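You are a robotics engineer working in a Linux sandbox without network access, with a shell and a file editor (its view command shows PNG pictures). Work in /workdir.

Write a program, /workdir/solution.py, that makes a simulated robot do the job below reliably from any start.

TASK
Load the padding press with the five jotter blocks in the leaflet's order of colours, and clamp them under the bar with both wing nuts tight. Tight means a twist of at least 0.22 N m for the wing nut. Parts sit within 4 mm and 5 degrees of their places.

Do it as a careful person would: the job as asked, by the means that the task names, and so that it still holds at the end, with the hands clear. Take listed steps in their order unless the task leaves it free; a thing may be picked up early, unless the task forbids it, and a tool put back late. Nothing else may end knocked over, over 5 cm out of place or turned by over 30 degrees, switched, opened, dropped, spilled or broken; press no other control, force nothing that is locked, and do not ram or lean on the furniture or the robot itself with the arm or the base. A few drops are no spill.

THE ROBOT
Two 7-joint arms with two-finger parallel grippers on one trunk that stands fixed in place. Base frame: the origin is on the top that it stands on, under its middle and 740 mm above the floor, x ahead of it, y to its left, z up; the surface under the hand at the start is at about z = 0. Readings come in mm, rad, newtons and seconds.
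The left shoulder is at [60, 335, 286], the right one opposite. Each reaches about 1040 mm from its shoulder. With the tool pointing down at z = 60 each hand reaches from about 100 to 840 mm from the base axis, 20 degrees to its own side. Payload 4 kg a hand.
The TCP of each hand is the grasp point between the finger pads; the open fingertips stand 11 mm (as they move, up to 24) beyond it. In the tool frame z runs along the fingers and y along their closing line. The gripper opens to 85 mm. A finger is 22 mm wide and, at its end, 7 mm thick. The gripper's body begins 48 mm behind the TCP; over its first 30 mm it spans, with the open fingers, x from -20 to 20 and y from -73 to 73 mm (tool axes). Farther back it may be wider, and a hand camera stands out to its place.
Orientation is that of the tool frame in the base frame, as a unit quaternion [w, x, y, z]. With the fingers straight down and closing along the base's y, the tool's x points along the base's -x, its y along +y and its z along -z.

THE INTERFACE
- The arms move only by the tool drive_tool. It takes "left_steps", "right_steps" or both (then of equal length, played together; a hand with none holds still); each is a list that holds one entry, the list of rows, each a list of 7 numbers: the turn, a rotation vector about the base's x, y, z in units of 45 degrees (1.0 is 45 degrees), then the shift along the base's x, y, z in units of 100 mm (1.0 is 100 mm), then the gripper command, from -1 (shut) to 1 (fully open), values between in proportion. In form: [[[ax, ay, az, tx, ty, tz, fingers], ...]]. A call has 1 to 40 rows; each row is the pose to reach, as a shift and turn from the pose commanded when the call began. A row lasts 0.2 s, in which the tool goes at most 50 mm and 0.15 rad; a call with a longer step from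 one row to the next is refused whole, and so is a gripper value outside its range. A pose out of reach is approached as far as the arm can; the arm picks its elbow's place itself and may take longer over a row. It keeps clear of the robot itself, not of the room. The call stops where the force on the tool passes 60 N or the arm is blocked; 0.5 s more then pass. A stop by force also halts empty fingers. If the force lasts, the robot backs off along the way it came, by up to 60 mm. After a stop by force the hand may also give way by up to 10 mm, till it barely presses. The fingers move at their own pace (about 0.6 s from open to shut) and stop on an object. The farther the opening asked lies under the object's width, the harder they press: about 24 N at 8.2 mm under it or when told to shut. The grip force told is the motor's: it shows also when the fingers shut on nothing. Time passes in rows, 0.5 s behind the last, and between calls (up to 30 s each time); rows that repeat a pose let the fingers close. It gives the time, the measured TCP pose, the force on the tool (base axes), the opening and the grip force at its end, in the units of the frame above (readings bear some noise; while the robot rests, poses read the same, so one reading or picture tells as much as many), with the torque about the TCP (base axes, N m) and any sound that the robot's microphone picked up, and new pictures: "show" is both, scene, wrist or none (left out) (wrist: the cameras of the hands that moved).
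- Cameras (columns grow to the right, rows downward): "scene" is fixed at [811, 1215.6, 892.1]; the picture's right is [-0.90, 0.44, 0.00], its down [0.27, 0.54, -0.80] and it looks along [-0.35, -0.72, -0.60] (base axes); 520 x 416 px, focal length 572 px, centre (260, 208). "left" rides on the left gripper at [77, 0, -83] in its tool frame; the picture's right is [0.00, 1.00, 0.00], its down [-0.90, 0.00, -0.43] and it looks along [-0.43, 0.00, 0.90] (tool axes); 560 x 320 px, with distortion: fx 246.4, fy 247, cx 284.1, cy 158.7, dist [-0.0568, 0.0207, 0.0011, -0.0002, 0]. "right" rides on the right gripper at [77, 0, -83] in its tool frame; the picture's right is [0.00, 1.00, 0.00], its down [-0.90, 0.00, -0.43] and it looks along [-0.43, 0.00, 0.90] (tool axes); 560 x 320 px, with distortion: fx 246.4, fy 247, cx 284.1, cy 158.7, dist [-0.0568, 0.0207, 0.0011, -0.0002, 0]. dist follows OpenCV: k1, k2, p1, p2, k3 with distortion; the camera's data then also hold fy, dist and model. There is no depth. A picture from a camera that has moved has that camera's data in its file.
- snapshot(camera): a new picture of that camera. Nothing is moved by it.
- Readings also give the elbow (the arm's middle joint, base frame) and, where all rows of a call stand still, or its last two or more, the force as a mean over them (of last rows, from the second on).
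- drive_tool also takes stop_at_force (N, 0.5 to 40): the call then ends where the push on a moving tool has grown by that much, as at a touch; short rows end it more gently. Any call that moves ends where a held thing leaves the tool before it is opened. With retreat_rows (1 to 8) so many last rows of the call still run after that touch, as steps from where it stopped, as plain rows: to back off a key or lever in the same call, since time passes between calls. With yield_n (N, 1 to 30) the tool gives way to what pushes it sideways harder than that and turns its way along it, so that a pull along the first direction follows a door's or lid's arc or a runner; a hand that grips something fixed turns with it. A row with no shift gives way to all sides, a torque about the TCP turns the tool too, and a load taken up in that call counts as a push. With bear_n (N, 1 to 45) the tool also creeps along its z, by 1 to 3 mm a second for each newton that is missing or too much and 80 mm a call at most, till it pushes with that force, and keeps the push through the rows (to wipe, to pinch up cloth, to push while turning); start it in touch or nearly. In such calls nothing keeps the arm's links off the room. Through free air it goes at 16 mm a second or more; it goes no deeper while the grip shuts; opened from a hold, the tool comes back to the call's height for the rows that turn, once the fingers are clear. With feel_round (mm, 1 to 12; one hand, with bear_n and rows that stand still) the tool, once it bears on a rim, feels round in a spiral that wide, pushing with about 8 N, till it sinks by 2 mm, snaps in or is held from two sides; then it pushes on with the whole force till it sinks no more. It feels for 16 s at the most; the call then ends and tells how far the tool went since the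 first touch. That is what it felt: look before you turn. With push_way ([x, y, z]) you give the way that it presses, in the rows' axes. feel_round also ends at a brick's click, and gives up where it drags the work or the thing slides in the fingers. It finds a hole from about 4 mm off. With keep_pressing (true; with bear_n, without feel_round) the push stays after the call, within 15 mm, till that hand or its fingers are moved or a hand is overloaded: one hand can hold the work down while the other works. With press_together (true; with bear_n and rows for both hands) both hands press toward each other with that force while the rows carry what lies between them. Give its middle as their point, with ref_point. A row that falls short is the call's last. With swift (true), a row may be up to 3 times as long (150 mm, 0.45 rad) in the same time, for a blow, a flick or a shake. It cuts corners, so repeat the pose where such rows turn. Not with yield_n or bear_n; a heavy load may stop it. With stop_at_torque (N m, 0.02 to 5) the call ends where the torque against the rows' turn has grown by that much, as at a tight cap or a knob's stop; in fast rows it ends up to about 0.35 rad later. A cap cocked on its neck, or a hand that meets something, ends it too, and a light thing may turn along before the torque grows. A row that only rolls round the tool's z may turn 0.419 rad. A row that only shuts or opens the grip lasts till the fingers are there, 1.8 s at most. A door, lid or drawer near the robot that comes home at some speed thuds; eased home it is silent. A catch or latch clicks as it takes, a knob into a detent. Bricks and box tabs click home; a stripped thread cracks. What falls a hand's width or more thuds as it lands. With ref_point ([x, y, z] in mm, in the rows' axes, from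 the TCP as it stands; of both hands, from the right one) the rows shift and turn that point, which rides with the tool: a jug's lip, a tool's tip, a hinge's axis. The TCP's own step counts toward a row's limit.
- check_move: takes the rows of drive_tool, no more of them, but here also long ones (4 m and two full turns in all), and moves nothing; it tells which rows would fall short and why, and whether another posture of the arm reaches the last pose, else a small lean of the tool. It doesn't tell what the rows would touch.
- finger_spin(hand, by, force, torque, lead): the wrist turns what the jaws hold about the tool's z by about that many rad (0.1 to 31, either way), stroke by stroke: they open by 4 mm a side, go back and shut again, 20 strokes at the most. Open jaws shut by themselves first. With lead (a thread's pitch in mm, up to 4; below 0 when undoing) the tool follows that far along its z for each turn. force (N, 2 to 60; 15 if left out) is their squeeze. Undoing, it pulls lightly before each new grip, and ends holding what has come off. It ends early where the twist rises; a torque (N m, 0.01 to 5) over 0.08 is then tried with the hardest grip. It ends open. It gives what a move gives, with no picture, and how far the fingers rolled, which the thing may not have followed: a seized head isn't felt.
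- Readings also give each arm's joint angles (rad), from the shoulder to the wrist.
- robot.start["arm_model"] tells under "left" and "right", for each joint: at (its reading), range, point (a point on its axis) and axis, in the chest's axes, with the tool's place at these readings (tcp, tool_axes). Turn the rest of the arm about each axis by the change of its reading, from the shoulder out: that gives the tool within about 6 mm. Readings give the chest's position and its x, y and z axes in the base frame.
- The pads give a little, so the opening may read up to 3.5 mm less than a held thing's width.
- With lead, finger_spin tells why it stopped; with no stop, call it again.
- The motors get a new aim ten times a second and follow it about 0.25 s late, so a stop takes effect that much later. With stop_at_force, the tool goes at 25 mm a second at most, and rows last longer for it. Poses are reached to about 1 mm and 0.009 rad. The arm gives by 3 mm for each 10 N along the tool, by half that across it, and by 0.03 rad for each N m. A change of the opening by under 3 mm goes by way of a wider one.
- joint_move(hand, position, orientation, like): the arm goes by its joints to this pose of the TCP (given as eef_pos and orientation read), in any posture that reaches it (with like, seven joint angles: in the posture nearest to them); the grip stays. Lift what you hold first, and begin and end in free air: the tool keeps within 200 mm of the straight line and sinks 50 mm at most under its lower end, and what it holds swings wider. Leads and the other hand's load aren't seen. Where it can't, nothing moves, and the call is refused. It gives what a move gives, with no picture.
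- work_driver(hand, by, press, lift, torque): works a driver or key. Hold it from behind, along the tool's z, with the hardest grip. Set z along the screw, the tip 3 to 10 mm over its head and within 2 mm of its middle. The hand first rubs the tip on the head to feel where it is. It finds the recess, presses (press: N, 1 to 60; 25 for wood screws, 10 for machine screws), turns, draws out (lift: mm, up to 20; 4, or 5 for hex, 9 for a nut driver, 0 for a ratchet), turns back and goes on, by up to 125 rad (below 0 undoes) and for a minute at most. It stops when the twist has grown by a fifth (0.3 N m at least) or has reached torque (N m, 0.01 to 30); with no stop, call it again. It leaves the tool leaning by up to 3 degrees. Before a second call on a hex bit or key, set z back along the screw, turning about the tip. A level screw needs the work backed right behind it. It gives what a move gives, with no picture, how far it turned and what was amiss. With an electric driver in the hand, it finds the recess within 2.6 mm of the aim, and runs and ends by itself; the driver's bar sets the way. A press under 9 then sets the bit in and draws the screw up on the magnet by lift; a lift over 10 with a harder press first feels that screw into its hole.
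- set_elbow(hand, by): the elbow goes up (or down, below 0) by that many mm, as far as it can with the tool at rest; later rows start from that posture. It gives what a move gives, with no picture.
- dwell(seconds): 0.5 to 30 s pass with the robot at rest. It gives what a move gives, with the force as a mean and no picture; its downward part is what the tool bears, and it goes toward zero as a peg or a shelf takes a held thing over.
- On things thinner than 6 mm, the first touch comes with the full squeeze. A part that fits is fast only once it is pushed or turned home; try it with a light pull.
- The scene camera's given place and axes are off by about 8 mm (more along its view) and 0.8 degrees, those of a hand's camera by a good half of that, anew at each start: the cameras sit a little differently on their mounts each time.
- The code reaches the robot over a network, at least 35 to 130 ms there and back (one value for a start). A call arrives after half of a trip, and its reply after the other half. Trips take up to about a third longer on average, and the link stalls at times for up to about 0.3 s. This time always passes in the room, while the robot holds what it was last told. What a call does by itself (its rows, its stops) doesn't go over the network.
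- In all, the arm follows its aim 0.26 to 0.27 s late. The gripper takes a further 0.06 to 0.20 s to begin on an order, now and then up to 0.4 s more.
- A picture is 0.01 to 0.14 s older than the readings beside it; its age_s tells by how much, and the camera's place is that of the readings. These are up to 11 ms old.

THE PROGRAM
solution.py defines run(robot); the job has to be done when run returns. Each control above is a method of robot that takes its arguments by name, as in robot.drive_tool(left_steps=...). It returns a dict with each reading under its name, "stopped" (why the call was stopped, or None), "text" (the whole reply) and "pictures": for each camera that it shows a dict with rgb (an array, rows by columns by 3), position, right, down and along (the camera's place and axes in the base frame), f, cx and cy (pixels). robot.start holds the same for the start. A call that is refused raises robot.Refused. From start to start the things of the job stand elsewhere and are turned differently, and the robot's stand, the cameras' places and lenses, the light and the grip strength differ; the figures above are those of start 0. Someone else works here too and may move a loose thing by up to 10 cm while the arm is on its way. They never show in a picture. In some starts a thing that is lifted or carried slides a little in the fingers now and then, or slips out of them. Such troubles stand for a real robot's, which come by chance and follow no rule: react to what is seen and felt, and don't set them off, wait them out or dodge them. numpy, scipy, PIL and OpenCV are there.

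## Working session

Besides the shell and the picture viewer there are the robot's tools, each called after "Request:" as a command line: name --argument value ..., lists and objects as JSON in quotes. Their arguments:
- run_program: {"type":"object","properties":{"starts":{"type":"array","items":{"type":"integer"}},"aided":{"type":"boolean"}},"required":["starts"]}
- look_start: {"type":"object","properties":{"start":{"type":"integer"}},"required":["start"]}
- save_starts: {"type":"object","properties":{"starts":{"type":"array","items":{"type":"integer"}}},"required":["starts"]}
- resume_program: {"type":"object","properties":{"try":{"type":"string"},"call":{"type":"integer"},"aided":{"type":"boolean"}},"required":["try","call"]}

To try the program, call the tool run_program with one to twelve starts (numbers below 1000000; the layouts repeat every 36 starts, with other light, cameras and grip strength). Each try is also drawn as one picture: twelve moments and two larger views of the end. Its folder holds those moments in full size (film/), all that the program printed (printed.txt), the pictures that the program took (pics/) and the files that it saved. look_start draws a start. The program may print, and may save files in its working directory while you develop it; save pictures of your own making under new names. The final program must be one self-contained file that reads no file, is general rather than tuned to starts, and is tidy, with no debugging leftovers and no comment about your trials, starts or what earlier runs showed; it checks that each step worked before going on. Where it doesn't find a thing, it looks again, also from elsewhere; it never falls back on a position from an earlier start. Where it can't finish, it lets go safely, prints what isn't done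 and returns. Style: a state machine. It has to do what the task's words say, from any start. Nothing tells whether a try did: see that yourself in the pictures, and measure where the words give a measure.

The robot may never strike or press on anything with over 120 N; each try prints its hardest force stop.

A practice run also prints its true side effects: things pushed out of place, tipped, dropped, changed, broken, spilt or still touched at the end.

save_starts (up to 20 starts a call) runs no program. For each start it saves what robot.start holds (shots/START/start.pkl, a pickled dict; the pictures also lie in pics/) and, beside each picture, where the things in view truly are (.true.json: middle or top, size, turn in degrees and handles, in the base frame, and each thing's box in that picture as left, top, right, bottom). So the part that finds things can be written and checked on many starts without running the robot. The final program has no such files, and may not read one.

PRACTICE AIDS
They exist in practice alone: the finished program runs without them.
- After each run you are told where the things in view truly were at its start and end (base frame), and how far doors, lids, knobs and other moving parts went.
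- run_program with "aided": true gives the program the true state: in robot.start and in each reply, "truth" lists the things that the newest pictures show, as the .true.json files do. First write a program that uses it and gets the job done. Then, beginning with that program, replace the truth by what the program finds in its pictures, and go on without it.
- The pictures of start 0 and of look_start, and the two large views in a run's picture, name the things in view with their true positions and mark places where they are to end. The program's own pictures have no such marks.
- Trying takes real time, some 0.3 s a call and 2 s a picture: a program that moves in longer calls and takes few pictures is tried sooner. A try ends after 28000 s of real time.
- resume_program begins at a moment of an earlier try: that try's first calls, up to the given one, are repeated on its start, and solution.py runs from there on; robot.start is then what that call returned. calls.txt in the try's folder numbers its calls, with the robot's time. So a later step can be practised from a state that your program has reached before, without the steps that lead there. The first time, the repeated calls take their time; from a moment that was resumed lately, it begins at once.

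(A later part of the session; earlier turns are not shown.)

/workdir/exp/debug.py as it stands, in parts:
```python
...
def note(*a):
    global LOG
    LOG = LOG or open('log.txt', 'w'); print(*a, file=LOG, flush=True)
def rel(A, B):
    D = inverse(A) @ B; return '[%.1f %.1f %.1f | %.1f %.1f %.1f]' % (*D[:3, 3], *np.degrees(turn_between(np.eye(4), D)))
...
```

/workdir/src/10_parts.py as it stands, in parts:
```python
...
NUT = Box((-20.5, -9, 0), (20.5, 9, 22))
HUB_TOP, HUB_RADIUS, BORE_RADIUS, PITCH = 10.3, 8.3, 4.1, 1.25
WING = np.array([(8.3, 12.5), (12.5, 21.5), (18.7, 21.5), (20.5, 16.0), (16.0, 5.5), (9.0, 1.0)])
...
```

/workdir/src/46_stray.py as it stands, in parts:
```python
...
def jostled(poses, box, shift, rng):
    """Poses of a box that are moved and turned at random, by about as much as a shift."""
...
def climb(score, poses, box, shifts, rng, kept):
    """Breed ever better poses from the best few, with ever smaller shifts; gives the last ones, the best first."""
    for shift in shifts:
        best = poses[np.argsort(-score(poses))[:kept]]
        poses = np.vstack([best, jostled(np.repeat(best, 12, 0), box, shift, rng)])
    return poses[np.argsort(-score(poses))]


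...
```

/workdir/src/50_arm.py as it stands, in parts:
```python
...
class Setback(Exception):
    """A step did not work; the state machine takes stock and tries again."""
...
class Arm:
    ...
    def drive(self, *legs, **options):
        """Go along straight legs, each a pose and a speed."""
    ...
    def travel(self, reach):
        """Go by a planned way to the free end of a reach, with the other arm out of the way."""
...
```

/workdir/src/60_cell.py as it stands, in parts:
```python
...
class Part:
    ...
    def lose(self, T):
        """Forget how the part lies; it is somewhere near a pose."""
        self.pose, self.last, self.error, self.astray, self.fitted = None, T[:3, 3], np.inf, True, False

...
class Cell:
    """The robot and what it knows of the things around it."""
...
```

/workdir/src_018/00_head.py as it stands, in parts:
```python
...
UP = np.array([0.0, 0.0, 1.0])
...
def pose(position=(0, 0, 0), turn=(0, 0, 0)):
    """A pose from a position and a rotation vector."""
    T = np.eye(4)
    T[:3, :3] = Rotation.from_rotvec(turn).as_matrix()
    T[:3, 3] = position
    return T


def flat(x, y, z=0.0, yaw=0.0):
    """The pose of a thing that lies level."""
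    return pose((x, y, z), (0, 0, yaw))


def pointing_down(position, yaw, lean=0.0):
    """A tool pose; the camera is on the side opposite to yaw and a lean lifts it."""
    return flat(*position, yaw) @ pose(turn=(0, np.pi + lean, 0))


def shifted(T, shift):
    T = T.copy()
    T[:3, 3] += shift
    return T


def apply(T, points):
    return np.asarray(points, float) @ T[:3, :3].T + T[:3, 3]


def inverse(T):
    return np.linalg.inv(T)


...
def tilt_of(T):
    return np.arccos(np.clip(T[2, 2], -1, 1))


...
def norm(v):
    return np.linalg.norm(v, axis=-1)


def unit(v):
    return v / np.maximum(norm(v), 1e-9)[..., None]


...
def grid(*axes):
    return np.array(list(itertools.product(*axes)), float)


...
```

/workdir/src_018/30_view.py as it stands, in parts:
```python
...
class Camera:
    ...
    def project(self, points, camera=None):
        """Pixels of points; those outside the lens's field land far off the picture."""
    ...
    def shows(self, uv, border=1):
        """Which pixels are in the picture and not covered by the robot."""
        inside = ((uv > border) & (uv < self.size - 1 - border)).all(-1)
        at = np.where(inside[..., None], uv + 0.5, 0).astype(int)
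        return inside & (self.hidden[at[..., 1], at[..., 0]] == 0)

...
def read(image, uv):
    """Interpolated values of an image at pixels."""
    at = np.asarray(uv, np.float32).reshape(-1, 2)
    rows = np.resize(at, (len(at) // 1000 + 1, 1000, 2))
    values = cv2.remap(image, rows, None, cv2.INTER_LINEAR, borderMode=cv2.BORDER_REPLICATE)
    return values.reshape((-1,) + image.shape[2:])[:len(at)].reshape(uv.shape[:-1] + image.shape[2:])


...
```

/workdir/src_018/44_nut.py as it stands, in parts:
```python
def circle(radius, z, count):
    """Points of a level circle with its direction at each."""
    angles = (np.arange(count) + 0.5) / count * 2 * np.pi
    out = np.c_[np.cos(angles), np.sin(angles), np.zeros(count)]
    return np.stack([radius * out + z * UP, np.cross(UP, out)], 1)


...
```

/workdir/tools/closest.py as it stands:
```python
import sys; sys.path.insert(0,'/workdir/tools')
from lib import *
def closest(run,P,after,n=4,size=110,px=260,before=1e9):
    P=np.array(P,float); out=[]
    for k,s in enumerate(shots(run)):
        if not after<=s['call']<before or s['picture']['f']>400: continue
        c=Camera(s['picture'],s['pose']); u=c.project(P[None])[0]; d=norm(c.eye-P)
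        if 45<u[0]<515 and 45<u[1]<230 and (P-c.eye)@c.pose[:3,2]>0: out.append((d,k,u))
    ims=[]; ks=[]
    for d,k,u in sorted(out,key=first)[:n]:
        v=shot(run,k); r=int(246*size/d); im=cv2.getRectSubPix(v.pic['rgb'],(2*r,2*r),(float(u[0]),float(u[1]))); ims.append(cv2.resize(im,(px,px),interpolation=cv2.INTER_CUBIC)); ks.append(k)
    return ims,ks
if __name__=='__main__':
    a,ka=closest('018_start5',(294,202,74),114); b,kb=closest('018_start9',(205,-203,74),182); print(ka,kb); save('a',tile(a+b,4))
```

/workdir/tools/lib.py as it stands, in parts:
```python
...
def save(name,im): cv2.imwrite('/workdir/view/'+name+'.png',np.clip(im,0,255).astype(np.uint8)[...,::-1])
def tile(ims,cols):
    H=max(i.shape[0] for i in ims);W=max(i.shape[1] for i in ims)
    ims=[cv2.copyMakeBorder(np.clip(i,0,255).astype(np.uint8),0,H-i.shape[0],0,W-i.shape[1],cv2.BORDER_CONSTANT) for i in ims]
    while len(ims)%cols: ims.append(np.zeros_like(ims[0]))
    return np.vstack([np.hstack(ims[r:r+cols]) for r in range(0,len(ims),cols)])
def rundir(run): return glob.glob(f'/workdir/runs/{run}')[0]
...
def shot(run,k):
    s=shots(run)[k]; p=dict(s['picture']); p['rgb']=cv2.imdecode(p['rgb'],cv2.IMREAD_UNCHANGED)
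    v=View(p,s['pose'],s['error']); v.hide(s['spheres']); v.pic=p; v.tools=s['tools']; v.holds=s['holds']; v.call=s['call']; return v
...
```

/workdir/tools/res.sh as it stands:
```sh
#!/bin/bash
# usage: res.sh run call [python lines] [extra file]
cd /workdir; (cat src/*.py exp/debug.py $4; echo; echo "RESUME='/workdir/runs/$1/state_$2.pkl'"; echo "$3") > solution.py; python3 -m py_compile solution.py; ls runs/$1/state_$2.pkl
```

```bash
cd /workdir; grep -v "^  #" runs/019_start5/log.txt | grep -v "^known" | cut -c1-170; tools/res.sh 018_start21 261 "STOP=7"; grep -c RESULT runs/018_start21/log.txt; grep "^engage" runs/018_start21/log.txt
```

```text
== back_off  call 114  t 240 orange block
== take_stock  call 115  t 241 orange block
== search  call 115  t 241 orange block
located [269.6 169.4 147.3 | 47.6 17.0 44.0] 0.60 53 [1.16] [1.64 1.61 1.54 1.55]
located [300.8 194.8 65.6 | -0.1 0.1 45.8] 0.98 168 [0.73 0.72] [3.29 3.29 3.29 3.29]
found [300.8 194.8 65.6 | 0.0 0.0 45.8] True
== take_stock  call 120  t 260 orange block
== plan_fetch  call 120  t 260 orange block
plan orange block left 0 0.0 0 3 0 1 2.4 69.0
== approach  call 120  t 260 orange block
== pick  call 122  t 270 orange block
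== put_down  call 127  t 278 orange block
in hand [-1.1 0.0 -4.3 | 0.0 -0.2 -0.0] 0.61 43
put down at [427.9 350.1 0.0 | 0.0 0.0 -45.0]
in hand [-0.2 0.0 -0.3 | 0.0 0.1 0.0] 0.61 44
== take_stock  call 135  t 297 orange block
== check_stack  call 135  t 297 orange block
RESULT yellow block [0.3 -1.0 49.8 | -0.5 0.3 179.0] 0.6 1.00 70 1.00
== take_stock  call 138  t 301 orange block
== plan_fetch  call 138  t 301 orange block
plan orange block left 0 0 0 0 0 1 0.5 69.0
== approach  call 138  t 301 orange block
hover [0.5 -0.4 0.0 | 0.0 0.0 -1.4]
== pick  call 142  t 308 orange block
refined [-0.4 0.2 0.0 | 0.0 0.0 -0.0] 1.00 88
== seat_slab  call 148  t 316 orange block
in hand [-0.6 -0.0 -0.6 | -0.0 0.1 0.0] 1.00 70
in hand [0.1 -0.0 0.2 | -0.0 -0.1 0.0] 0.99 69
lowered [-0.5 -0.8 65.5 | -0.2 -0.2 0.2]
== check_slab  call 159  t 336 orange block
RESULT orange block [0.2 -0.3 65.8 | 0.1 0.0 -0.8] 0.5 0.97 77 1.00
== take_stock  call 160  t 336 orange block
runs/018_start21/state_261.pkl
6
engage 122.8 122.8 121.8 121.8 [ 0.9 -0.8 -0.3]
```

```bash
cd /workdir; tools/res.sh 018_start21 261 "STOP=8"
```

```text
runs/018_start21/state_261.pkl
```

Request:
resume_program --try "018_start21" --call 261

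```text
start 21: the program ran to its end; ended at 876 s after 128 calls; force stops 0; side effects: none; picture: runs/020_start21/film.png
truly, at the start (base frame, mm): jotter block middle [399.0, 193.0, 8.0], turned 131.0 degrees; jotter block middle [101.0, -208.0, 8.0], turned -77.0 degrees; jotter block middle [168.0, 82.0, 8.0], turned -83.0 degrees; jotter block middle [285.0, 51.0, 8.0], turned -124.0 degrees; jotter block middle [251.0, 234.0, 8.0], turned -172.0 degrees; pressing bar middle [74.0, -532.0, 9.0], turned -103.0 degrees; wing nut middle [320.0, -530.0, 11.0], turned 18.0 degrees; wing nut middle [246.0, -373.0, 11.0], turned 171.0 degrees; leaflet middle [559.0, -160.0, 133.0], turned -74.0 degrees; paint brush middle [655.0, 250.0, 8.0], turned -78.0 degrees
truly, at the end (base frame, mm): jotter block middle [216.0, -201.0, 26.0], turned 90.0 degrees; jotter block middle [101.0, -173.0, 8.0], turned -78.0 degrees; jotter block middle [224.0, -201.0, 42.0], turned -90.0 degrees; jotter block middle [209.0, -200.0, 58.0], turned -90.0 degrees; jotter block middle [225.0, -199.0, 74.0], turned -90.0 degrees; pressing bar middle [225.0, -199.0, 103.0], turned 90.0 degrees; wing nut middle [225.0, -280.0, 133.0], turned -31.0 degrees; wing nut middle [225.0, -120.0, 128.0], turned 89.0 degrees; leaflet middle [559.0, -160.0, 133.0], turned -74.0 degrees
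cpu 59 calls 389
```

```bash
cd /workdir; grep -v "^known" runs/020_start21/log.txt | cut -c1-170 | head -90
```

```text
== back_off  call 261  t 551 wing nut
  #262 552.3 drive r [ 320.1 -192.5  170.9] F [ 0.4 -0.5 -0.4] M [-0.01  0.   -0.02] w 52.5   
  #263 554.9 drive r [ 319.9 -192.2  280.9] F [ 0.9 -0.7 -0.6] M [0.01 0.03 0.01] w 52.5   
== take_stock  call 263  t 555 wing nut
== search  call 263  t 555 wing nut
  #264 picture 0
  #265 559.1 joint r [ 251.5 -168.2  250.1] F [1.1 0.3 0.4] M [-0.02  0.    0.01] w 52.5 off 0.02  
  #266 picture 1
located [136.3 -210.0 13.9 | 84.8 94.1 73.4] 0.98 False [0.88 0.89 0.98]
  #267 572.4 joint r [ 170.4 -159.3  182.6] F [-0.3  0.3  0.3] M [0. 0. 0.] w 52.5 off 0.23  
  #268 579.0 joint r [ 119.5 -172.6  138.3] F [ 1.1 -0.2 -0.5] M [-0.03  0.   -0.01] w 52.5 off 0.03  
  #269 picture 2
located [192.4 -88.8 14.0 | 117.5 -16.8 4.7] 0.74 False [0.55 0.74 0.74]
  #270 599.0 joint r [174.2 -81.1 211.6] F [-0.1 -0.6 -0.8] M [ 0.   -0.02  0.03] w 52.5 off 0.09  
  #271 600.6 joint r [174.5 -81.6 141.5] F [0.8 0.4 0.2] M [-0.02  0.   -0.01] w 52.5 off 0.04  
  #272 picture 3
located [170.6 -272.5 13.7 | 72.8 -83.3 -52.0] 0.63 True [0.45 0.5  0.63]
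  #273 613.0 joint r [174.2 -81.9 212.1] F [-0.1 -0.9 -0.4] M [-0.01  0.03 -0.02] w 52.5 off 0.00  
  #274 615.8 joint r [ 302.9 -204.3  226.9] F [0.1 0.2 0.6] M [ 0.01 -0.02 -0.01] w 52.5 off 0.01  
  #275 618.5 joint r [ 336.9 -387.   250.1] F [ 0.  -0.8 -0.1] M [-0.03  0.    0.03] w 52.5 off 0.02  
  #276 picture 4
located [341.3 -222.3 0.4 | -0.1 -1.5 -19.1] 1.07 False [0.84 1.01 1.07]
  #277 627.8 joint r [ 388.7 -232.3  221.8] F [-0.5  0.8 -0.6] M [ 0.   -0.02  0.01] w 52.5 off 0.01  
  #278 630.9 joint r [331.9 -25.9 179.7] F [ 0.   0.  -0.5] M [-0.01 -0.05  0.01] w 52.5 off 0.01  
  #279 picture 5
located [341.0 -221.8 -0.0 | 0.0 -0.9 -19.1] 0.94 True [0.86 0.88 0.94]
found [341.0 -221.8 0.0 | 0.0 0.0 -19.1] False
== take_stock  call 279  t 631 wing nut
== plan_fetch  call 279  t 631 wing nut
plan wing nut right 0 0 0 0 0 1 0.8 32.0
== approach  call 279  t 631 wing nut
  #280 642.9 drive r [331.8 -26.2 180.1] F [-0.8 -0.4  0. ] M [0.01 0.   0.02] w 32.5   
  #281 645.3 joint r [ 341.1 -222.3  135.9] F [ 0.3 -0.1 -0.3] M [ 0.02 -0.02 -0.01] w 32.5 off 0.01  
  #282 picture 6
hover [0.2 -0.4 0.0 | 0.0 0.0 -0.0]
== pick  call 282  t 645 wing nut
  #283 647.8 drive r [ 341.2 -221.1   59.9] F [-0.5  0.1 -0.1] M [ 0.   -0.02  0.01] w 32.5   
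  #284 picture 7
refined [0.0 0.2 0.0 | 0.0 0.0 0.8] 0.86 0.54
  #285 648.8 drive r [ 341.1 -222.1   47.9] F [-0.5  0.1 -0.4] M [-0.02  0.02 -0.02] w 32.5   
  #286 650.9 drive r [ 340.7 -223.    25.9] F [-0.8  0.1  0.2] M [0.   0.01 0.04] w 32.5   
  #287 651.9 drive r [ 340.8 -222.9   25.9] F [-0.4 -0.8  0.4] M [-0.04  0.    0.  ] w 18.3   
  #288 654.0 drive r [ 340.1 -221.8  136.5] F [-0.2  0.   0.2] M [-0.03  0.01  0.03] w 18.3   
== start_nut  call 288  t 654 wing nut
  #289 659.1 joint r [ 340.2 -222.3  206.7] F [ 0.   0.8 -0.6] M [-0.01 -0.01  0.  ] w 18.3 off 0.00  
  #290 668.3 joint r [ 225.2 -119.5  193.2] F [-0.2  0.1 -0.4] M [ 0.   -0.01  0.04] w 18.3 off 0.16  
  #291 669.7 drive r [ 224.9 -120.7  162.6] F [-1.1  0.1 -0.2] M [-0.03  0.03 -0.03] w 18.3   
  #292 670.5 drive r [ 224.9 -120.8  162.7] F [-0.1  0.7  0. ] M [-0.01  0.    0.  ] w 18.3   
  #293 671.4 drive r [ 225.6 -119.3  163.2] F [-0.3  0.2  0.5] M [0. 0. 0.] w 18.3   
  #294 676.1 drive r [ 224.9 -120.1  148.7] F [-0.5  1.  -0.8] M [-0.03 -0.02  0.01] w 18.3  stopped in row 20 (right hand): the force on the tool changed by as much as w
  #295 677.4 drive r [ 224.9 -120.1  148.7] F [ 0.5  0.  -0.7] M [ 0.02  0.02 -0.01] w 18.3  stopped in row 3 (right hand): the force on the tool changed by as much as wa
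  #296 678.7 drive r [ 224.9 -120.1  148.7] F [-0.6  0.2  0. ] M [-0.02 -0.02  0.02] w 18.3  stopped in row 3 (right hand): the force on the tool changed by as much as wa
  #297 686.2 drive r [ 225.2 -120.1  147.9] F [ 0.7 -1.1  3.9] M [-0.03  0.03  0.07] w 18.3   
  #298 688.5 drive r [ 225.2 -120.1  147.9] F [ 0.5 -0.3  0. ] M [-0.02  0.01  0.  ] w 18.3  stopped in row 8 (right hand): the force on the tool changed by as much as wa
engage 122.8 122.8 122.0 122.0 [ 0.5 -0.3  0. ]
  #299 689.7 drive r [ 225.1 -120.1  147.9] F [-1.  0.  0.] M [-0.02  0.   -0.06] w 52.1   
  #300 690.9 drive r [ 224.7 -120.4  193.5] F [0.2 0.  0.3] M [0.01 0.03 0.01] w 52.1   
== take_stock  call 300  t 691 wing nut
== turn_nut  call 300  t 691 wing nut
  #301 692.8 drive r [ 224.9 -120.6  193.1] F [ 0.2 -0.3  0.1] M [0.02 0.02 0.01] w 52.1   
  #302 694.5 joint r [ 225.1 -121.   263.6] F [ 0.  -0.3 -0.9] M [ 0.   -0.03  0.02] w 52.1 off 0.04  
  #303 704.5 joint r [ 224.9 -120.2  192.7] F [0.3 1.1 0.5] M [0.   0.01 0.02] w 51.5 off 0.05  
  #304 picture 8
on stud [0.6 0.2 0.0 | 0.0 0.0 -0.0] 0.73 0.52
  #305 706.1 drive r [ 225.  -120.2  147.4] F [-0.9 -0.8  0.7] M [ 0.01 -0.02 -0.03] w 51.5   
  #306 707.4 drive r [ 224.9 -120.3  147.5] F [ 1.  -0.4  1.3] M [ 0.    0.02 -0.06] w 18.0   
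  #307 710.8 drive r [ 224.7 -119.6  146.9] F [-0.3 -1.3 -0.4] M [ 0.04 -0.02 -0.04] w 18.0   
STROKE -80.0 h 121.38 done 3.14 twist 0.00 borne 0.00 []
  #308 712.0 drive r [ 224.7 -119.5  146.8] F [-0.1 -0.1  0.1] M [ 0.    0.   -0.02] w 52.1   
  #309 715.3 drive r [ 225.6 -119.8  147.1] F [ 0.2 -0.7 -0.4] M [ 0.   -0.02  0.01] w 51.5   
  #310 716.2 drive r [ 224.3 -120.1  147. ] F [-0.4  0.   0.2] M [ 0.01  0.   -0.01] w 52.3   
  #311 717.6 drive r [ 225.  -120.2  147.3] F [ 2.4 -0.3  0.2] M [ 0.01 -0.06  0.01] w 18.0   
  #312 720.9 drive r [ 225.  -120.1  146.6] F [ 2.5 -1.2 -0.1] M [-0.01 -0.01  0.02] w 18.0   
STROKE -80.0 h 120.75 done 3.15 twist 0.00 borne 0.03 []
  #313 722.1 drive r [ 224.7 -120.1  146.5] F [-0.4  0.3  0.4] M [0.   0.02 0.04] w 52.0   
  #314 725.4 drive r [ 224.6 -120.3  145.9] F [-0.5  0.1  0. ] M [-0.01  0.01 -0.02] w 52.0   
  #315 726.2 drive r [ 224.9 -120.4  146.9] F [-0.2 -0.1  0.3] M [ 0.01 -0.01  0.01] w 52.2   
  #316 727.5 drive r [ 225.1 -120.3  146.8] F [ 1.2 -0.1  0.4] M [ 0.02  0.   -0.01] w 18.3   
  #317 730.7 drive r [ 225.1 -119.8  146.4] F [-2.4  1.1  0. ] M [ 0.01  0.04 -0.03] w 18.3   
STROKE -80.0 h 120.13 done 3.14 twist 0.00 borne 0.00 []
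  #318 731.9 drive r [ 225.8 -119.9  146.3] F [-0.7  0.3  1.1] M [ 0.01  0.02 -0.05] w 52.0   
  #319 735.2 drive r [ 224.3 -119.8  146.5] F [-1.1  0.5  0.3] M [ 0.01 -0.03  0.  ] w 52.0   
  #320 736.0 drive r [ 224.8 -120.1  145.5] F [-0.2  0.5  0.1] M [-0.02  0.02 -0.03] w 51.7   
  #321 737.3 drive r [ 225.  -120.1  145.6] F [1.2 0.1 0.2] M [ 0.01 -0.03  0.  ] w 17.8   
  #322 740.6 drive r [ 224.9 -120.   145. ] F [-2.4  0.8 -0.2] M [0.   0.03 0.  ] w 17.8   
STROKE -80.0 h 119.50 done 3.14 twist 0.00 borne 0.03 []
  #323 741.8 drive r [ 225.9 -120.4  144.9] F [-0.2  0.3  0.4] M [-0.01  0.01  0.02] w 51.9   
  #324 745.1 drive r [ 225.5 -120.5  144.9] F [-0.3  0.  -0.8] M [0.   0.02 0.01] w 51.9   
  #325 745.9 drive r [ 224.8 -120.   145.2] F [-1.4 -0.2  0.3] M [-0.02  0.03 -0.02] w 51.9   
  #326 747.1 drive r [ 225.  -120.   145.2] F [ 0.5 -0.1 -0.9] M [-0.01 -0.03  0.  ] w 18.0   
```

```bash
cd /workdir; cat > exp/inject.py <<'EOF'

# practice only: lets the part go on purpose, to try the recovery
DROPS = dict(n=6, spread=(90, 70), tilt=0.15, seed=0, centre=(0, 0), each=99)
MOST_STEPS = 5000
_irng = []; _done = collections.Counter()
def inject(job):
    if not _irng: _irng.append(np.random.default_rng(DROPS['seed']))
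    rng = _irng[0]; arm = job.plan.reach.arm; part = arm.held; c = job.cell
    if sum(_done.values()) >= DROPS['n'] or _done[id(part)] >= DROPS['each']: return
    _done[id(part)] += 1; job.setbacks = 0
    space = arm.space()
    for _ in range(300):
        p = apply(c.press, (*(rng.normal(0, 1, 2) * DROPS['spread'] + DROPS['centre']), rng.uniform(175, 230)))
        T = pointing_down(p, rng.uniform(0, 6.3), rng.normal(0, DROPS['tilt'])) @ pose(turn=(rng.normal(0, DROPS['tilt']), 0, 0))
        A = shifted(T, np.r_[rng.normal(0, 25, 2), 0])
        reach = arm.reach([T, A], space, 10, 20)
        if reach: break
    arm.travel(reach)
    note('INJECT', part.name, rel(c.press, T @ arm.hold)); arm.held = None; arm.opening = 85
    arm.drive((T, 120)); part.lose(arm.tool)
    raise Setback('let go on purpose')
def wrap_state(name):
    inner = getattr(Job, name)
    def state(self):
        inject(self); return inner(self)
    state.__name__ = name; setattr(Job, name, state)
wrap_state('seat_slab'); wrap_state('start_nut')
_seen = {}
def picture(self, camera):
    COUNT[0] += 1; r = self.robot.snapshot(camera=camera); tr = r.get('truth') or []
    for t in (tr.get('things', []) if isinstance(tr, dict) else tr):
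        if t['name'] in ('jotter block', 'pressing bar', 'wing nut'):
            key = (t['name'], tuple(np.round(np.array(t['centre']) / 4)))
            if key not in _seen:
                _seen[key] = 1; note('TRUTH', t['name'], t['centre'], 'in press', apply(inverse(self.press), t['centre']), 'yaw', t.get('yaw'), 'tilt', t.get('tilt'))
    return r['pictures'][camera]
Cell.picture = picture
EOF
for r in 4 7 8 20; do echo $r $(grep -c SETBACK runs/018_start$r/log.txt) $(grep -E "^== (start_nut|seat_slab)" runs/018_start$r/log.txt | awk '{print $2, $4}' | tr '\n' ' '); done
```

```text
4 1 seat_slab 60 seat_slab 105 seat_slab 129 seat_slab 151 seat_slab 173 seat_slab 198 start_nut 243 start_nut 343
7 1 seat_slab 44 seat_slab 85 seat_slab 116 seat_slab 139 seat_slab 161 seat_slab 183 start_nut 207 start_nut 288
8 1 seat_slab 44 seat_slab 86 seat_slab 115 seat_slab 148 seat_slab 170 seat_slab 195 start_nut 221 start_nut 313
20 2 seat_slab 45 seat_slab 67 seat_slab 106 seat_slab 130 seat_slab 154 seat_slab 177 start_nut 199 start_nut 311
```

```bash
cd /workdir; tools/res.sh 018_start20 199 "STOP=7; DROPS.update(n=8, spread=(130,70), centre=(0,-110), tilt=0.4)" exp/inject.py
```

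```text
runs/018_start20/state_199.pkl
```

Request:
resume_program --try "018_start20" --call 199 --aided true

```text
start 20: the program ran to its end; ended at 3021 s after 614 calls; force stops 0; side effects: none; picture: runs/021_start20/film.png
truly, at the start (base frame, mm): jotter block middle [379.0, 332.0, 8.0], turned 3.0 degrees; jotter block middle [207.0, 428.0, 8.0], turned 50.0 degrees; jotter block middle [472.0, 435.0, 8.0], turned -11.0 degrees; jotter block middle [334.0, 222.0, 8.0], turned -90.0 degrees; pressing bar middle [347.0, -268.0, 9.0], turned -105.0 degrees; leaflet middle [559.0, 48.0, 133.0], turned -77.0 degrees; paint brush middle [655.0, 550.0, 8.0], turned -78.0 degrees
truly, at the end (base frame, mm): jotter block middle [224.0, 100.0, 26.0], turned -90.0 degrees; pressing bar middle [224.0, 101.0, 107.0], turned -90.0 degrees; paint brush middle [655.0, 550.0, 8.0], turned -78.0 degrees; notebook middle [616.0, 1168.0, 36.0], turned 88.0 degrees; notebook middle [615.0, 1168.0, 30.0], turned -91.0 degrees; notebook middle [615.0, 1168.0, 23.0], turned 90.0 degrees
Setback: let go on purpose.
Setback: the fingers did not close on the wing nut.
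Setback: the wing nut is not to be found.
Setback: the wing nut does not lie as it did a moment ago.
Setback: the wing nut is not to be found.
Setback: let go on purpose.
Setback: let go on purpose.
Setback: the wing nut is not to be found.
Setback: the wing nut is not to be found.
Setback: let go on purpose.
Setback: the wing nut is not to be found.
Setback: the wing nut is not to be found.
Setback: no viewpoint can be reached.
Setback: no viewpoint can be reached.
Setback: the wing nut is not to be found.
Setback: no viewpoint can be reached.
Setback: no viewpoint can be reached.
Setback: no viewpoint can be reached.
Setback: no viewpoint can be reached.
Setback: the wing nut is not to be found.
Setback: the wing nut is not to be found.
Not done: the wing nut is not in its place; the wing nut is not in its place.
cpu 1133 calls 813
```

```bash
cd /workdir; grep -E "^(INJECT|TRUTH wing|found|plan|SETBACK|put down|engage|located)" runs/021_start20/log.txt | cut -c1-150 | head -120
```

```text
INJECT wing nut [19.5 -113.9 152.1 | 15.9 3.8 -84.0]
SETBACK let go on purpose
TRUTH wing nut [178.0, -229.0, 11.0] in press [328.98 -46.25  11.  ] yaw 154.0 tilt 0
TRUTH wing nut [182.0, 100.0, 27.0] in press [ -0.03 -43.03  27.  ] yaw -103.0 tilt 90
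located [238.2 174.8 129.6 | 90.3 -92.7 -49.3] 1.03 False [0.86 1.02 1.03]
located [253.3 -16.5 13.5 | 15.4 155.2 85.3] 0.91 False [0.85 0.89 0.91]
located [412.3 47.0 13.4 | 87.2 -93.3 -54.8] 0.66 False [0.55 0.55 0.66]
located [161.5 104.7 13.4 | 82.6 -94.8 -51.7] 0.77 False [0.74 0.77 0.77]
located [248.8 -19.4 13.5 | 116.4 7.6 4.9] 0.63 True [0.57 0.63 0.69]
located [288.3 170.4 13.6 | 83.1 81.0 63.6] 0.97 False [0.68 0.86 0.97]
located [290.8 24.1 13.6 | 87.8 87.2 50.5] 0.96 False [0.92 0.92 0.96]
located [291.1 51.8 13.3 | 85.5 91.7 51.6] 0.89 True [0.85 0.88 0.89]
found [291.8 51.0 13.0 | 90.2 93.2 52.7] True
plan wing nut left -0.6 0 1.5707963267948966 -1 2.111848394913139 0 2.7 55.0
SETBACK the fingers did not close on the wing nut
located [260.6 212.4 13.7 | 117.9 -1.6 0.6] 0.81 False [0.74 0.76 0.81]
located [288.9 166.7 13.5 | 78.3 88.6 60.6] 0.65 True [0.64 0.65 0.65]
located [289.0 159.1 13.2 | 82.1 81.4 58.3] 0.70 True [0.69 0.7  0.7 ]
located [240.7 0.6 129.6 | 94.2 -87.5 -59.1] 0.86 False [0.83 0.85 0.86]
located [112.4 314.8 13.0 | 99.6 64.8 39.9] 0.70 False [0.61 0.62 0.7 ]
located [323.7 -448.8 13.3 | 86.3 78.4 39.9] 0.83 False [0.46 0.56 0.83]
located [519.8 -542.9 13.5 | 9.3 -151.8 -94.5] 0.85 False [0.63 0.82 0.85]
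located [666.4 -353.4 11.8 | 104.4 -76.7 -51.3] 0.99 False [0.89 0.93 0.99]
located [288.1 96.8 12.5 | 74.1 86.6 54.9] 0.98 False [0.92 0.96 0.98]
located [290.1 195.5 11.3 | 80.7 -77.5 -55.8] 0.87 False [0.7  0.78 0.87]
located [287.4 73.3 12.6 | 78.5 89.0 57.9] 0.65 True [0.61 0.62 0.65]
located [170.7 169.0 14.5 | 95.6 -90.7 -46.4] 0.92 False [0.86 0.88 0.92]
SETBACK the wing nut is not to be found
plan wing nut left 0 0 0 0 0 1 1.4 32.0
TRUTH wing nut [243.0, -204.0, 11.0] in press [303.83  18.69  11.  ] yaw 168.0 tilt 0
SETBACK the wing nut does not lie as it did a moment ago
TRUTH wing nut [269.0, -194.0, 11.0] in press [293.77  44.66  11.  ] yaw 168.0 tilt 0
located [338.7 -206.4 13.7 | 111.3 -34.9 -16.6] 0.89 False [0.65 0.8  0.89]
located [293.6 51.3 13.5 | 99.3 88.9 64.1] 0.93 False [0.9  0.93 0.93]
located [255.4 89.1 29.6 | 78.6 83.4 61.8] 0.98 False [0.89 0.97 0.98]
located [257.3 215.6 13.4 | 116.5 0.1 4.3] 0.97 False [0.79 0.82 0.97]
located [222.0 -51.3 13.6 | 92.4 -82.3 -59.4] 0.93 False [0.8  0.81 0.93]
located [194.5 -22.9 13.6 | 123.9 -10.4 2.8] 0.83 True [0.83 0.84 0.89]
located [239.1 -21.6 13.4 | 118.4 -34.6 11.3] 0.72 True [0.61 0.67 0.72]
located [408.5 -291.0 13.4 | 111.2 15.8 17.5] 0.87 False [0.78 0.79 0.87]
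located [164.9 -252.6 13.4 | 94.6 -85.8 -55.9] 0.56 False [0.44 0.56 0.56]
located [600.1 -277.4 12.1 | 92.2 -69.2 -67.4] 0.79 False [0.7  0.74 0.79]
located [658.4 -151.5 13.3 | 115.7 17.9 5.5] 0.90 False [0.83 0.89 0.9 ]
located [794.0 -174.5 13.5 | 88.3 -85.4 -56.1] 1.00 False [0.92 0.93 1.  ]
SETBACK the wing nut is not to be found
plan wing nut left 0 0 0 0 0 1 1.2 32.0
INJECT wing nut [-94.1 -178.5 204.7 | 37.4 45.1 -79.1]
SETBACK let go on purpose
TRUTH wing nut [310.0, 348.0, 13.0] in press [-248.33   84.39   13.  ] yaw -70.0 tilt 12
TRUTH wing nut [308.0, 348.0, 11.0] in press [-248.32   82.39   11.  ] yaw -71.0 tilt 0
located [170.9 165.3 13.5 | 85.8 -92.3 -52.9] 0.85 False [0.79 0.85 0.85]
located [112.5 300.7 13.6 | 105.8 77.4 38.4] 0.38 True [0.33 0.36 0.38]
located [308.3 348.5 -0.1 | 1.7 -1.5 -70.3] 1.05 False [0.75 0.76 1.05]
located [307.9 348.5 -0.0 | 0.5 -1.0 -71.0] 1.10 True [0.88 1.   1.1 ]
found [307.9 348.5 0.0 | 0.0 0.0 -71.0] False
plan wing nut left 0 0 0 0 0 1 1.7 32.0
INJECT wing nut [-26.0 -75.8 178.7 | -6.0 14.2 22.9]
SETBACK let go on purpose
TRUTH wing nut [126.0, 176.0, 9.0] in press [-75.9 -99.2   9. ] yaw -61.0 tilt 90
located [114.4 320.1 13.9 | 97.1 85.3 49.0] 0.75 False [0.63 0.71 0.75]
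located [173.7 112.4 29.3 | 74.4 107.2 53.2] 0.66 False [0.63 0.63 0.66]
located [237.7 175.4 129.4 | 86.4 -95.7 -51.7] 0.54 True [0.42 0.45 0.54]
located [283.3 67.0 27.5 | 83.1 -72.0 -68.6] 0.70 True [0.7  0.74 0.75]
located [255.4 104.4 29.7 | 78.8 94.0 60.2] 0.93 False [0.64 0.93 0.93]
located [256.4 98.3 29.3 | 94.0 85.4 61.1] 0.74 True [0.72 0.72 0.74]
located [249.5 211.4 13.5 | 114.8 -3.3 -0.8] 0.96 False [0.73 0.75 0.96]
located [133.7 185.0 14.0 | 95.7 93.7 38.1] 0.73 False [0.64 0.72 0.73]
located [188.7 81.8 29.5 | 103.6 -87.0 -55.7] 0.79 False [0.59 0.76 0.79]
located [191.3 69.5 29.0 | 96.4 -91.8 -58.3] 0.76 True [0.72 0.76 0.78]
located [164.4 105.7 13.4 | 88.8 80.0 65.9] 0.89 False [0.62 0.75 0.89]
located [289.4 67.2 13.5 | 75.4 -77.6 -61.9] 0.75 False [0.6  0.68 0.75]
SETBACK the wing nut is not to be found
located [114.0 320.6 13.3 | 92.8 88.9 48.3] 0.76 False [0.73 0.73 0.76]
located [168.5 159.7 13.2 | 81.8 85.8 51.4] 0.91 False [0.81 0.88 0.91]
located [193.7 92.7 29.0 | 63.2 -96.4 -60.7] 1.06 False [0.77 0.79 1.06]
located [120.2 191.5 13.5 | 121.6 -13.6 6.0] 0.60 True [0.46 0.55 0.6 ]
located [181.4 -10.8 15.4 | 127.5 1.3 -8.3] 0.86 False [0.73 0.75 0.86]
located [257.0 -21.3 12.4 | 123.9 -25.1 -7.3] 0.73 True [0.52 0.73 0.74]
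located [213.1 -8.1 13.4 | 117.2 18.6 0.3] 0.81 True [0.89 0.89 0.9 ]
located [138.0 180.7 13.8 | 109.7 -60.4 -32.8] 0.68 True [0.66 0.66 0.68]
located [436.3 215.3 13.6 | 63.8 111.9 61.6] 0.95 False [0.9  0.93 0.95]
located [294.2 153.8 13.5 | 85.2 102.0 46.1] 0.92 False [0.89 0.91 0.92]
located [317.6 246.5 13.6 | 73.9 -91.2 -63.1] 0.74 False [0.42 0.74 0.74]
located [290.2 25.3 13.7 | 87.3 -108.2 -66.1] 0.79 False [0.36 0.57 0.79]
SETBACK the wing nut is not to be found
located [242.0 151.5 129.6 | 91.2 -94.3 -52.2] 0.88 False [0.85 0.86 0.88]
located [256.6 111.8 29.5 | 98.2 79.4 45.8] 0.67 False [0.57 0.61 0.67]
located [289.1 -2.0 13.1 | 92.2 -73.9 -73.6] 0.82 False [0.36 0.67 0.82]
located [289.9 154.2 13.3 | 89.8 84.0 62.5] 0.68 True [0.49 0.51 0.68]
located [472.9 253.9 13.6 | 27.9 -151.8 -78.8] 0.94 False [0.85 0.86 0.94]
located [295.3 166.9 13.5 | 102.8 86.0 52.0] 0.78 True [0.72 0.75 0.78]
located [286.1 29.0 26.4 | 79.1 -83.7 -59.8] 0.86 False [0.73 0.85 0.86]
located [230.6 37.9 129.8 | 87.5 -96.5 -60.7] 0.73 False [0.55 0.55 0.73]
located [134.2 184.2 13.5 | 102.1 -49.2 -37.5] 1.31 False [0.82 1.17 1.31]
located [135.1 184.0 12.7 | 95.6 -65.7 -24.2] 1.08 True [0.91 1.01 1.08]
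found [135.5 181.0 13.0 | 107.9 -62.4 -35.3] True
plan wing nut left -0.6 0 1.5707963267948966 -1 2.111848394913139 0 4.2 55.0
put down at [120.0 -99.9 3.1 | 15.7 -15.7 -89.0]
TRUTH wing nut [115.0, -99.0, 11.0] in press [ 199.13 -109.56   11.  ] yaw -67.0 tilt 0
located [113.4 -98.4 -0.1 | -1.3 1.5 -67.7] 1.02 False [0.94 0.97 1.02]
located [113.9 -98.3 0.0 | -0.8 0.0 -66.7] 1.02 True [0.57 0.63 1.02]
found [113.9 -98.3 0.0 | 0.0 0.0 -66.7] False
plan wing nut left 0 0 0 0 0 1 0.6 32.0
INJECT wing nut [-160.6 -6.1 180.9 | -5.1 -8.1 31.5]
SETBACK let go on purpose
TRUTH wing nut [179.0, 178.0, 27.0] in press [-78.02 -46.21  27.  ] yaw -63.0 tilt 90
located [364.8 241.1 13.5 | 85.7 -84.4 -48.4] 0.85 False [0.8  0.81 0.85]
located [291.8 168.7 13.4 | 70.8 102.2 44.1] 0.61 True [0.54 0.55 0.61]
located [288.9 -34.8 14.2 | 97.6 -81.4 -40.9] 0.67 False [0.62 0.66 0.67]
located [313.3 736.0 13.5 | 130.4 -7.6 8.9] 0.93 False [0.72 0.86 0.93]
located [110.5 -347.7 12.8 | 89.4 73.7 36.9] 0.80 False [0.63 0.7  0.8 ]
located [193.4 -564.9 0.0 | -14.0 -14.4 81.4] 0.60 False [0.55 0.59 0.6 ]
located [287.6 170.0 13.6 | 79.2 81.8 64.9] 0.98 False [0.91 0.93 0.98]
located [289.8 181.0 13.6 | 79.5 -83.1 -60.7] 0.88 False [0.4  0.77 0.88]
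located [170.1 36.3 13.5 | 81.5 -98.5 -50.8] 0.88 False [0.81 0.82 0.88]
located [196.1 97.2 30.1 | 81.5 -106.0 -60.8] 0.80 True [0.7  0.77 0.8 ]
located [239.8 157.7 129.6 | 88.0 -90.5 -50.6] 0.96 False [0.47 0.49 0.96]
located [254.3 106.6 29.6 | 87.3 76.6 67.6] 0.78 False [0.68 0.71 0.78]
SETBACK the wing nut is not to be found
located [443.6 240.5 13.3 | 29.5 -138.0 -96.1] 0.92 False [0.79 0.8  0.92]
```

```bash
cd /workdir; export OMP_NUM_THREADS=1 OPENBLAS_NUM_THREADS=1; grep -E "^(INJECT|TRUTH wing|found|== back_off)" runs/021_start20/log.txt | cut -c1-110 | awk '/INJECT|TRUTH|found/ || p {print} {p=/INJECT/}' | tail -22; cat > /tmp/a.py <<'EOF'
import sys; sys.path.insert(0,'/workdir/tools')
from closest import *
import re
log=open(rundir('021_start20')+'/log.txt').read()
calls=[int(m) for m in re.findall(r'let go on purpose\n== back_off  call (\d+)',log)]; print(calls)
ims=[]
for P,a,b in (((182,100,27),calls[0],9999),((126,176,9),calls[2],calls[3]),((179,178,27),calls[3],9999)):
    i,k=closest('021_start20',P,a,6,size=45,px=220,before=b); print(k); ims+=i+[np.zeros((220,220,3))]*(6-len(i))
save('a',tile(ims,6))
EOF
python3 /tmp/a.py
```

```text
INJECT wing nut [19.5 -113.9 152.1 | 15.9 3.8 -84.0]
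== back_off  call 201  t 397 wing nut
TRUTH wing nut [178.0, -229.0, 11.0] in press [328.98 -46.25  11.  ] yaw 154.0 tilt 0
TRUTH wing nut [182.0, 100.0, 27.0] in press [ -0.03 -43.03  27.  ] yaw -103.0 tilt 90
found [291.8 51.0 13.0 | 90.2 93.2 52.7] True
TRUTH wing nut [243.0, -204.0, 11.0] in press [303.83  18.69  11.  ] yaw 168.0 tilt 0
TRUTH wing nut [269.0, -194.0, 11.0] in press [293.77  44.66  11.  ] yaw 168.0 tilt 0
INJECT wing nut [-94.1 -178.5 204.7 | 37.4 45.1 -79.1]
== back_off  call 336  t 928 wing nut
TRUTH wing nut [310.0, 348.0, 13.0] in press [-248.33   84.39   13.  ] yaw -70.0 tilt 12
TRUTH wing nut [308.0, 348.0, 11.0] in press [-248.32   82.39   11.  ] yaw -71.0 tilt 0
found [307.9 348.5 0.0 | 0.0 0.0 -71.0] False
INJECT wing nut [-26.0 -75.8 178.7 | -6.0 14.2 22.9]
== back_off  call 363  t 1014 wing nut
TRUTH wing nut [126.0, 176.0, 9.0] in press [-75.9 -99.2   9. ] yaw -61.0 tilt 90
found [135.5 181.0 13.0 | 107.9 -62.4 -35.3] True
TRUTH wing nut [115.0, -99.0, 11.0] in press [ 199.13 -109.56   11.  ] yaw -67.0 tilt 0
found [113.9 -98.3 0.0 | 0.0 0.0 -66.7] False
INJECT wing nut [-160.6 -6.1 180.9 | -5.1 -8.1 31.5]
== back_off  call 483  t 1512 wing nut
TRUTH wing nut [179.0, 178.0, 27.0] in press [-78.02 -46.21  27.  ] yaw -63.0 tilt 90
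[201, 336, 363, 483]
[41, 82, 107, 192, 99, 108]
[82, 56, 63, 58, 54, 62]
[170, 192, 169, 107, 98, 99]
```

View /workdir/view/a.png

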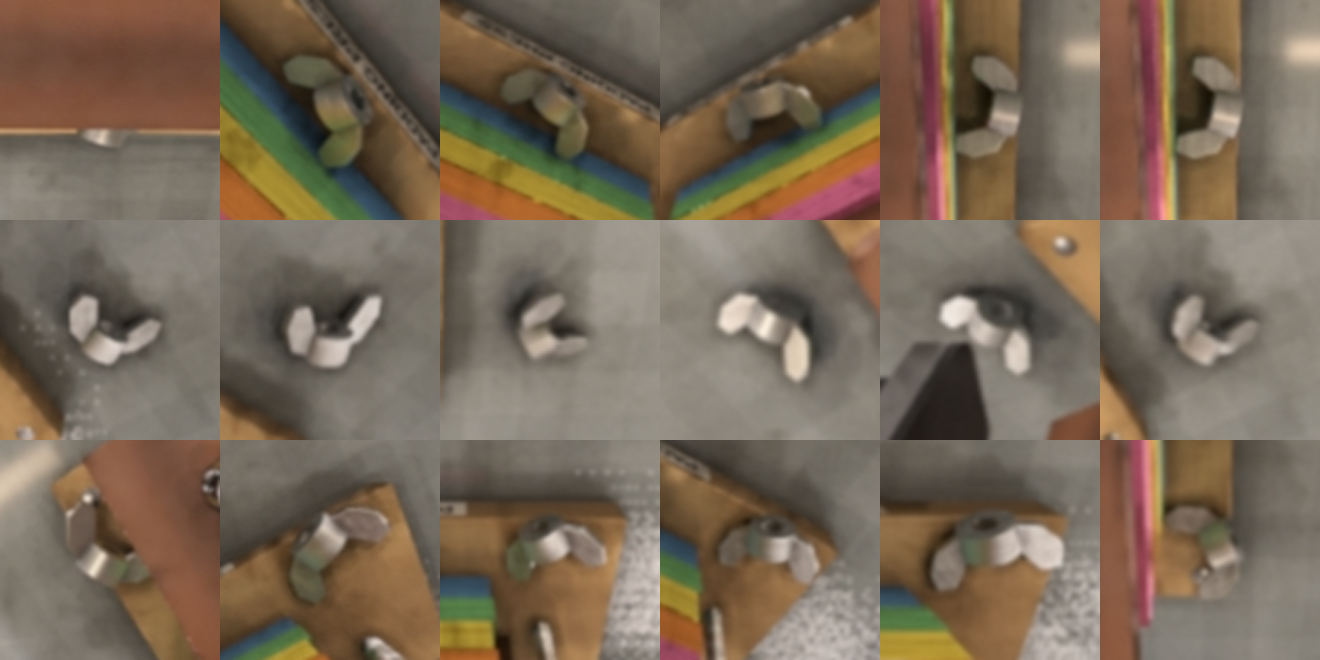

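```bash
cd /workdir; export OMP_NUM_THREADS=1 OPENBLAS_NUM_THREADS=1; cat > tools/nut2.py <<'EOF'
import sys; sys.path.insert(0,'/workdir/tools')
from closest import *
def nut_edges():
    found=[]
    for side,face in grid((-1,1),(-1,1)):
        c=np.c_[side*WING[:,0],np.full(len(WING),face*1.75),WING[:,1]]
        for a,b in zip(c,c[1:]):
            n=int(norm(b-a)/3)
            found+=[(a+s*(b-a),unit(b-a),(0,face,0)) for s in (np.arange(n)+.5)/n]
    for z,facing in ((0,-UP),(HUB_TOP,UP)):
        for p,t in circle(HUB_RADIUS,z,16): found.append((p,t,unit(facing+np.cross(t,UP))+0))
        for p,t in circle(BORE_RADIUS,z,8): found.append((p,t,facing))
    return np.array(found)
E=nut_edges(); LIM=np.where((np.abs(E[:,2,2])>.1)&(np.abs(E[:,2,2])<.9),-0.25,0.15); LIM[np.abs(E[:,2,1])>.99]=-0.1
def grain2(view,f=0.04,col=1.0):
    t=cv2.GaussianBlur(view.tones,(0,0),0.8); l=t[...,0]+20
    ch=[np.log(l),col*t[...,1]/l,col*t[...,2]/l]; a=b=e=0
    for c in ch:
        gy,gx=np.gradient(c); a=a+gx*gx-gy*gy; b=b+2*gx*gy; e=e+gx*gx+gy*gy
    return (np.dstack([a,b])/(e+f*f)[...,None]).astype(np.float32)
def match(view,poses,G=None,k=slice(None),centre=1.0):
    R=poses[:,:3,:3].transpose(0,2,1); e=E[k]
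    pts=e[:,0]@R+poses[:,None,:3,3]
    eye=unit(np.einsum('nij,nj->ni',R,view.eye-poses[:,:3,3])); w=(eye@e[:,2].T>LIM[k])*1.0
    uv=view.project(pts); x,y=np.moveaxis(unit(view.project(pts+e[:,1]@R)-uv),-1,0)
    t=np.stack([y*y-x*x,-2*x*y],-1); w/=w.sum(1,keepdims=True)
    t-=centre*(t*w[...,None]).sum(1,keepdims=True)
    return ((read(view.grain if G is None else G,uv)*t).sum(-1)*w*view.shows(uv)).sum(1)
CASES=[('021_start20',(182,100,27),201,9999),('021_start20',(126,176,9),363,470),('021_start20',(179,178,27),483,9999),('018_start21',(323,-226,8),262,9999),('021_start20',(308,348,11),340,352)]
if __name__=='__main__':
    rng=np.random.default_rng(0); ims=[]; out=[]
    for run,P,a,b in CASES:
        _,ks=closest(run,P,a,7,before=b); V=[shot(run,k) for k in ks if (run,k,P[0])!=('021_start20',41,182)][:6]
        G=[grain2(v) for v in V]
        sc=lambda poses: np.mean([match(v,poses,g) for v,g in zip(V,G)],0)
        poses=np.array([flat(*P,y)@pose(turn=(r,0,0))@pose((0,0,-11)) for y in np.radians(range(0,360,8)) for r in (0,1.57,2.1)])
        poses=climb(sc,jostled(np.repeat(poses,20,0),NUT,1.5,rng),NUT,(2,1.5,1.2,.8,.5,.3,.2),rng,20); T=poses[0]; out.append(T)
        print(P,apply(T,NUT.middle),'tilt %.0f spin %.0f'%(np.degrees(tilt_of(T)),np.degrees(np.arcsin(T[2,0]))),np.array([match(v,T[None],g)[0] for v,g in zip(V,G)]),np.array([norm(v.eye-P) for v in V]).round())
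        for v in (V+V+V)[:6]:
            u=v.project(np.array([P],float))[0]; r=int(246*32/norm(v.eye-P)); z=220/(2*r)
            im=cv2.resize(cv2.getRectSubPix(v.pic['rgb'],(2*r,2*r),(float(u[0]),float(u[1]))),(220,220),interpolation=cv2.INTER_CUBIC)
            eye=unit(apply(inverse(T),v.eye))
            for q in (v.project(apply(T,E[E[:,2]@eye>LIM,0]))-u)*z+109.5: cv2.circle(im,tuple(q.round().astype(int)),1,(255,0,0),-1)
            ims.append(im)
    save('a',tile(ims,6)); pickle.dump(out,open('/workdir/tools/nut_cases.pkl','wb'))
EOF
timeout 550 python3 tools/nut2.py
```

```text
(182, 100, 27) [181.42 100.16  27.05] tilt 92 spin 12 [0.67 0.59 0.54 0.61 0.62 0.55] [208. 212. 217. 218. 218. 219.]
(126, 176, 9) [125.95 175.87   7.54] tilt 93 spin 18 [0.53 0.55 0.45 0.56 0.6  0.52] [220. 256. 276. 286. 288. 289.]
(179, 178, 27) [178.96 177.97  27.06] tilt 91 spin 15 [0.31 0.54 0.5  0.52 0.55 0.37] [210. 218. 219. 230. 251. 253.]
(323, -226, 8) [ 322.59 -225.89    7.43] tilt 121 spin -3 [0.59 0.52 0.52 0.48 0.54 0.55] [224. 265. 267. 268. 276. 276.]
(308, 348, 11) [308.11 348.31  12.07] tilt 7 spin 4 [0.72 0.54] [220. 274.]
```

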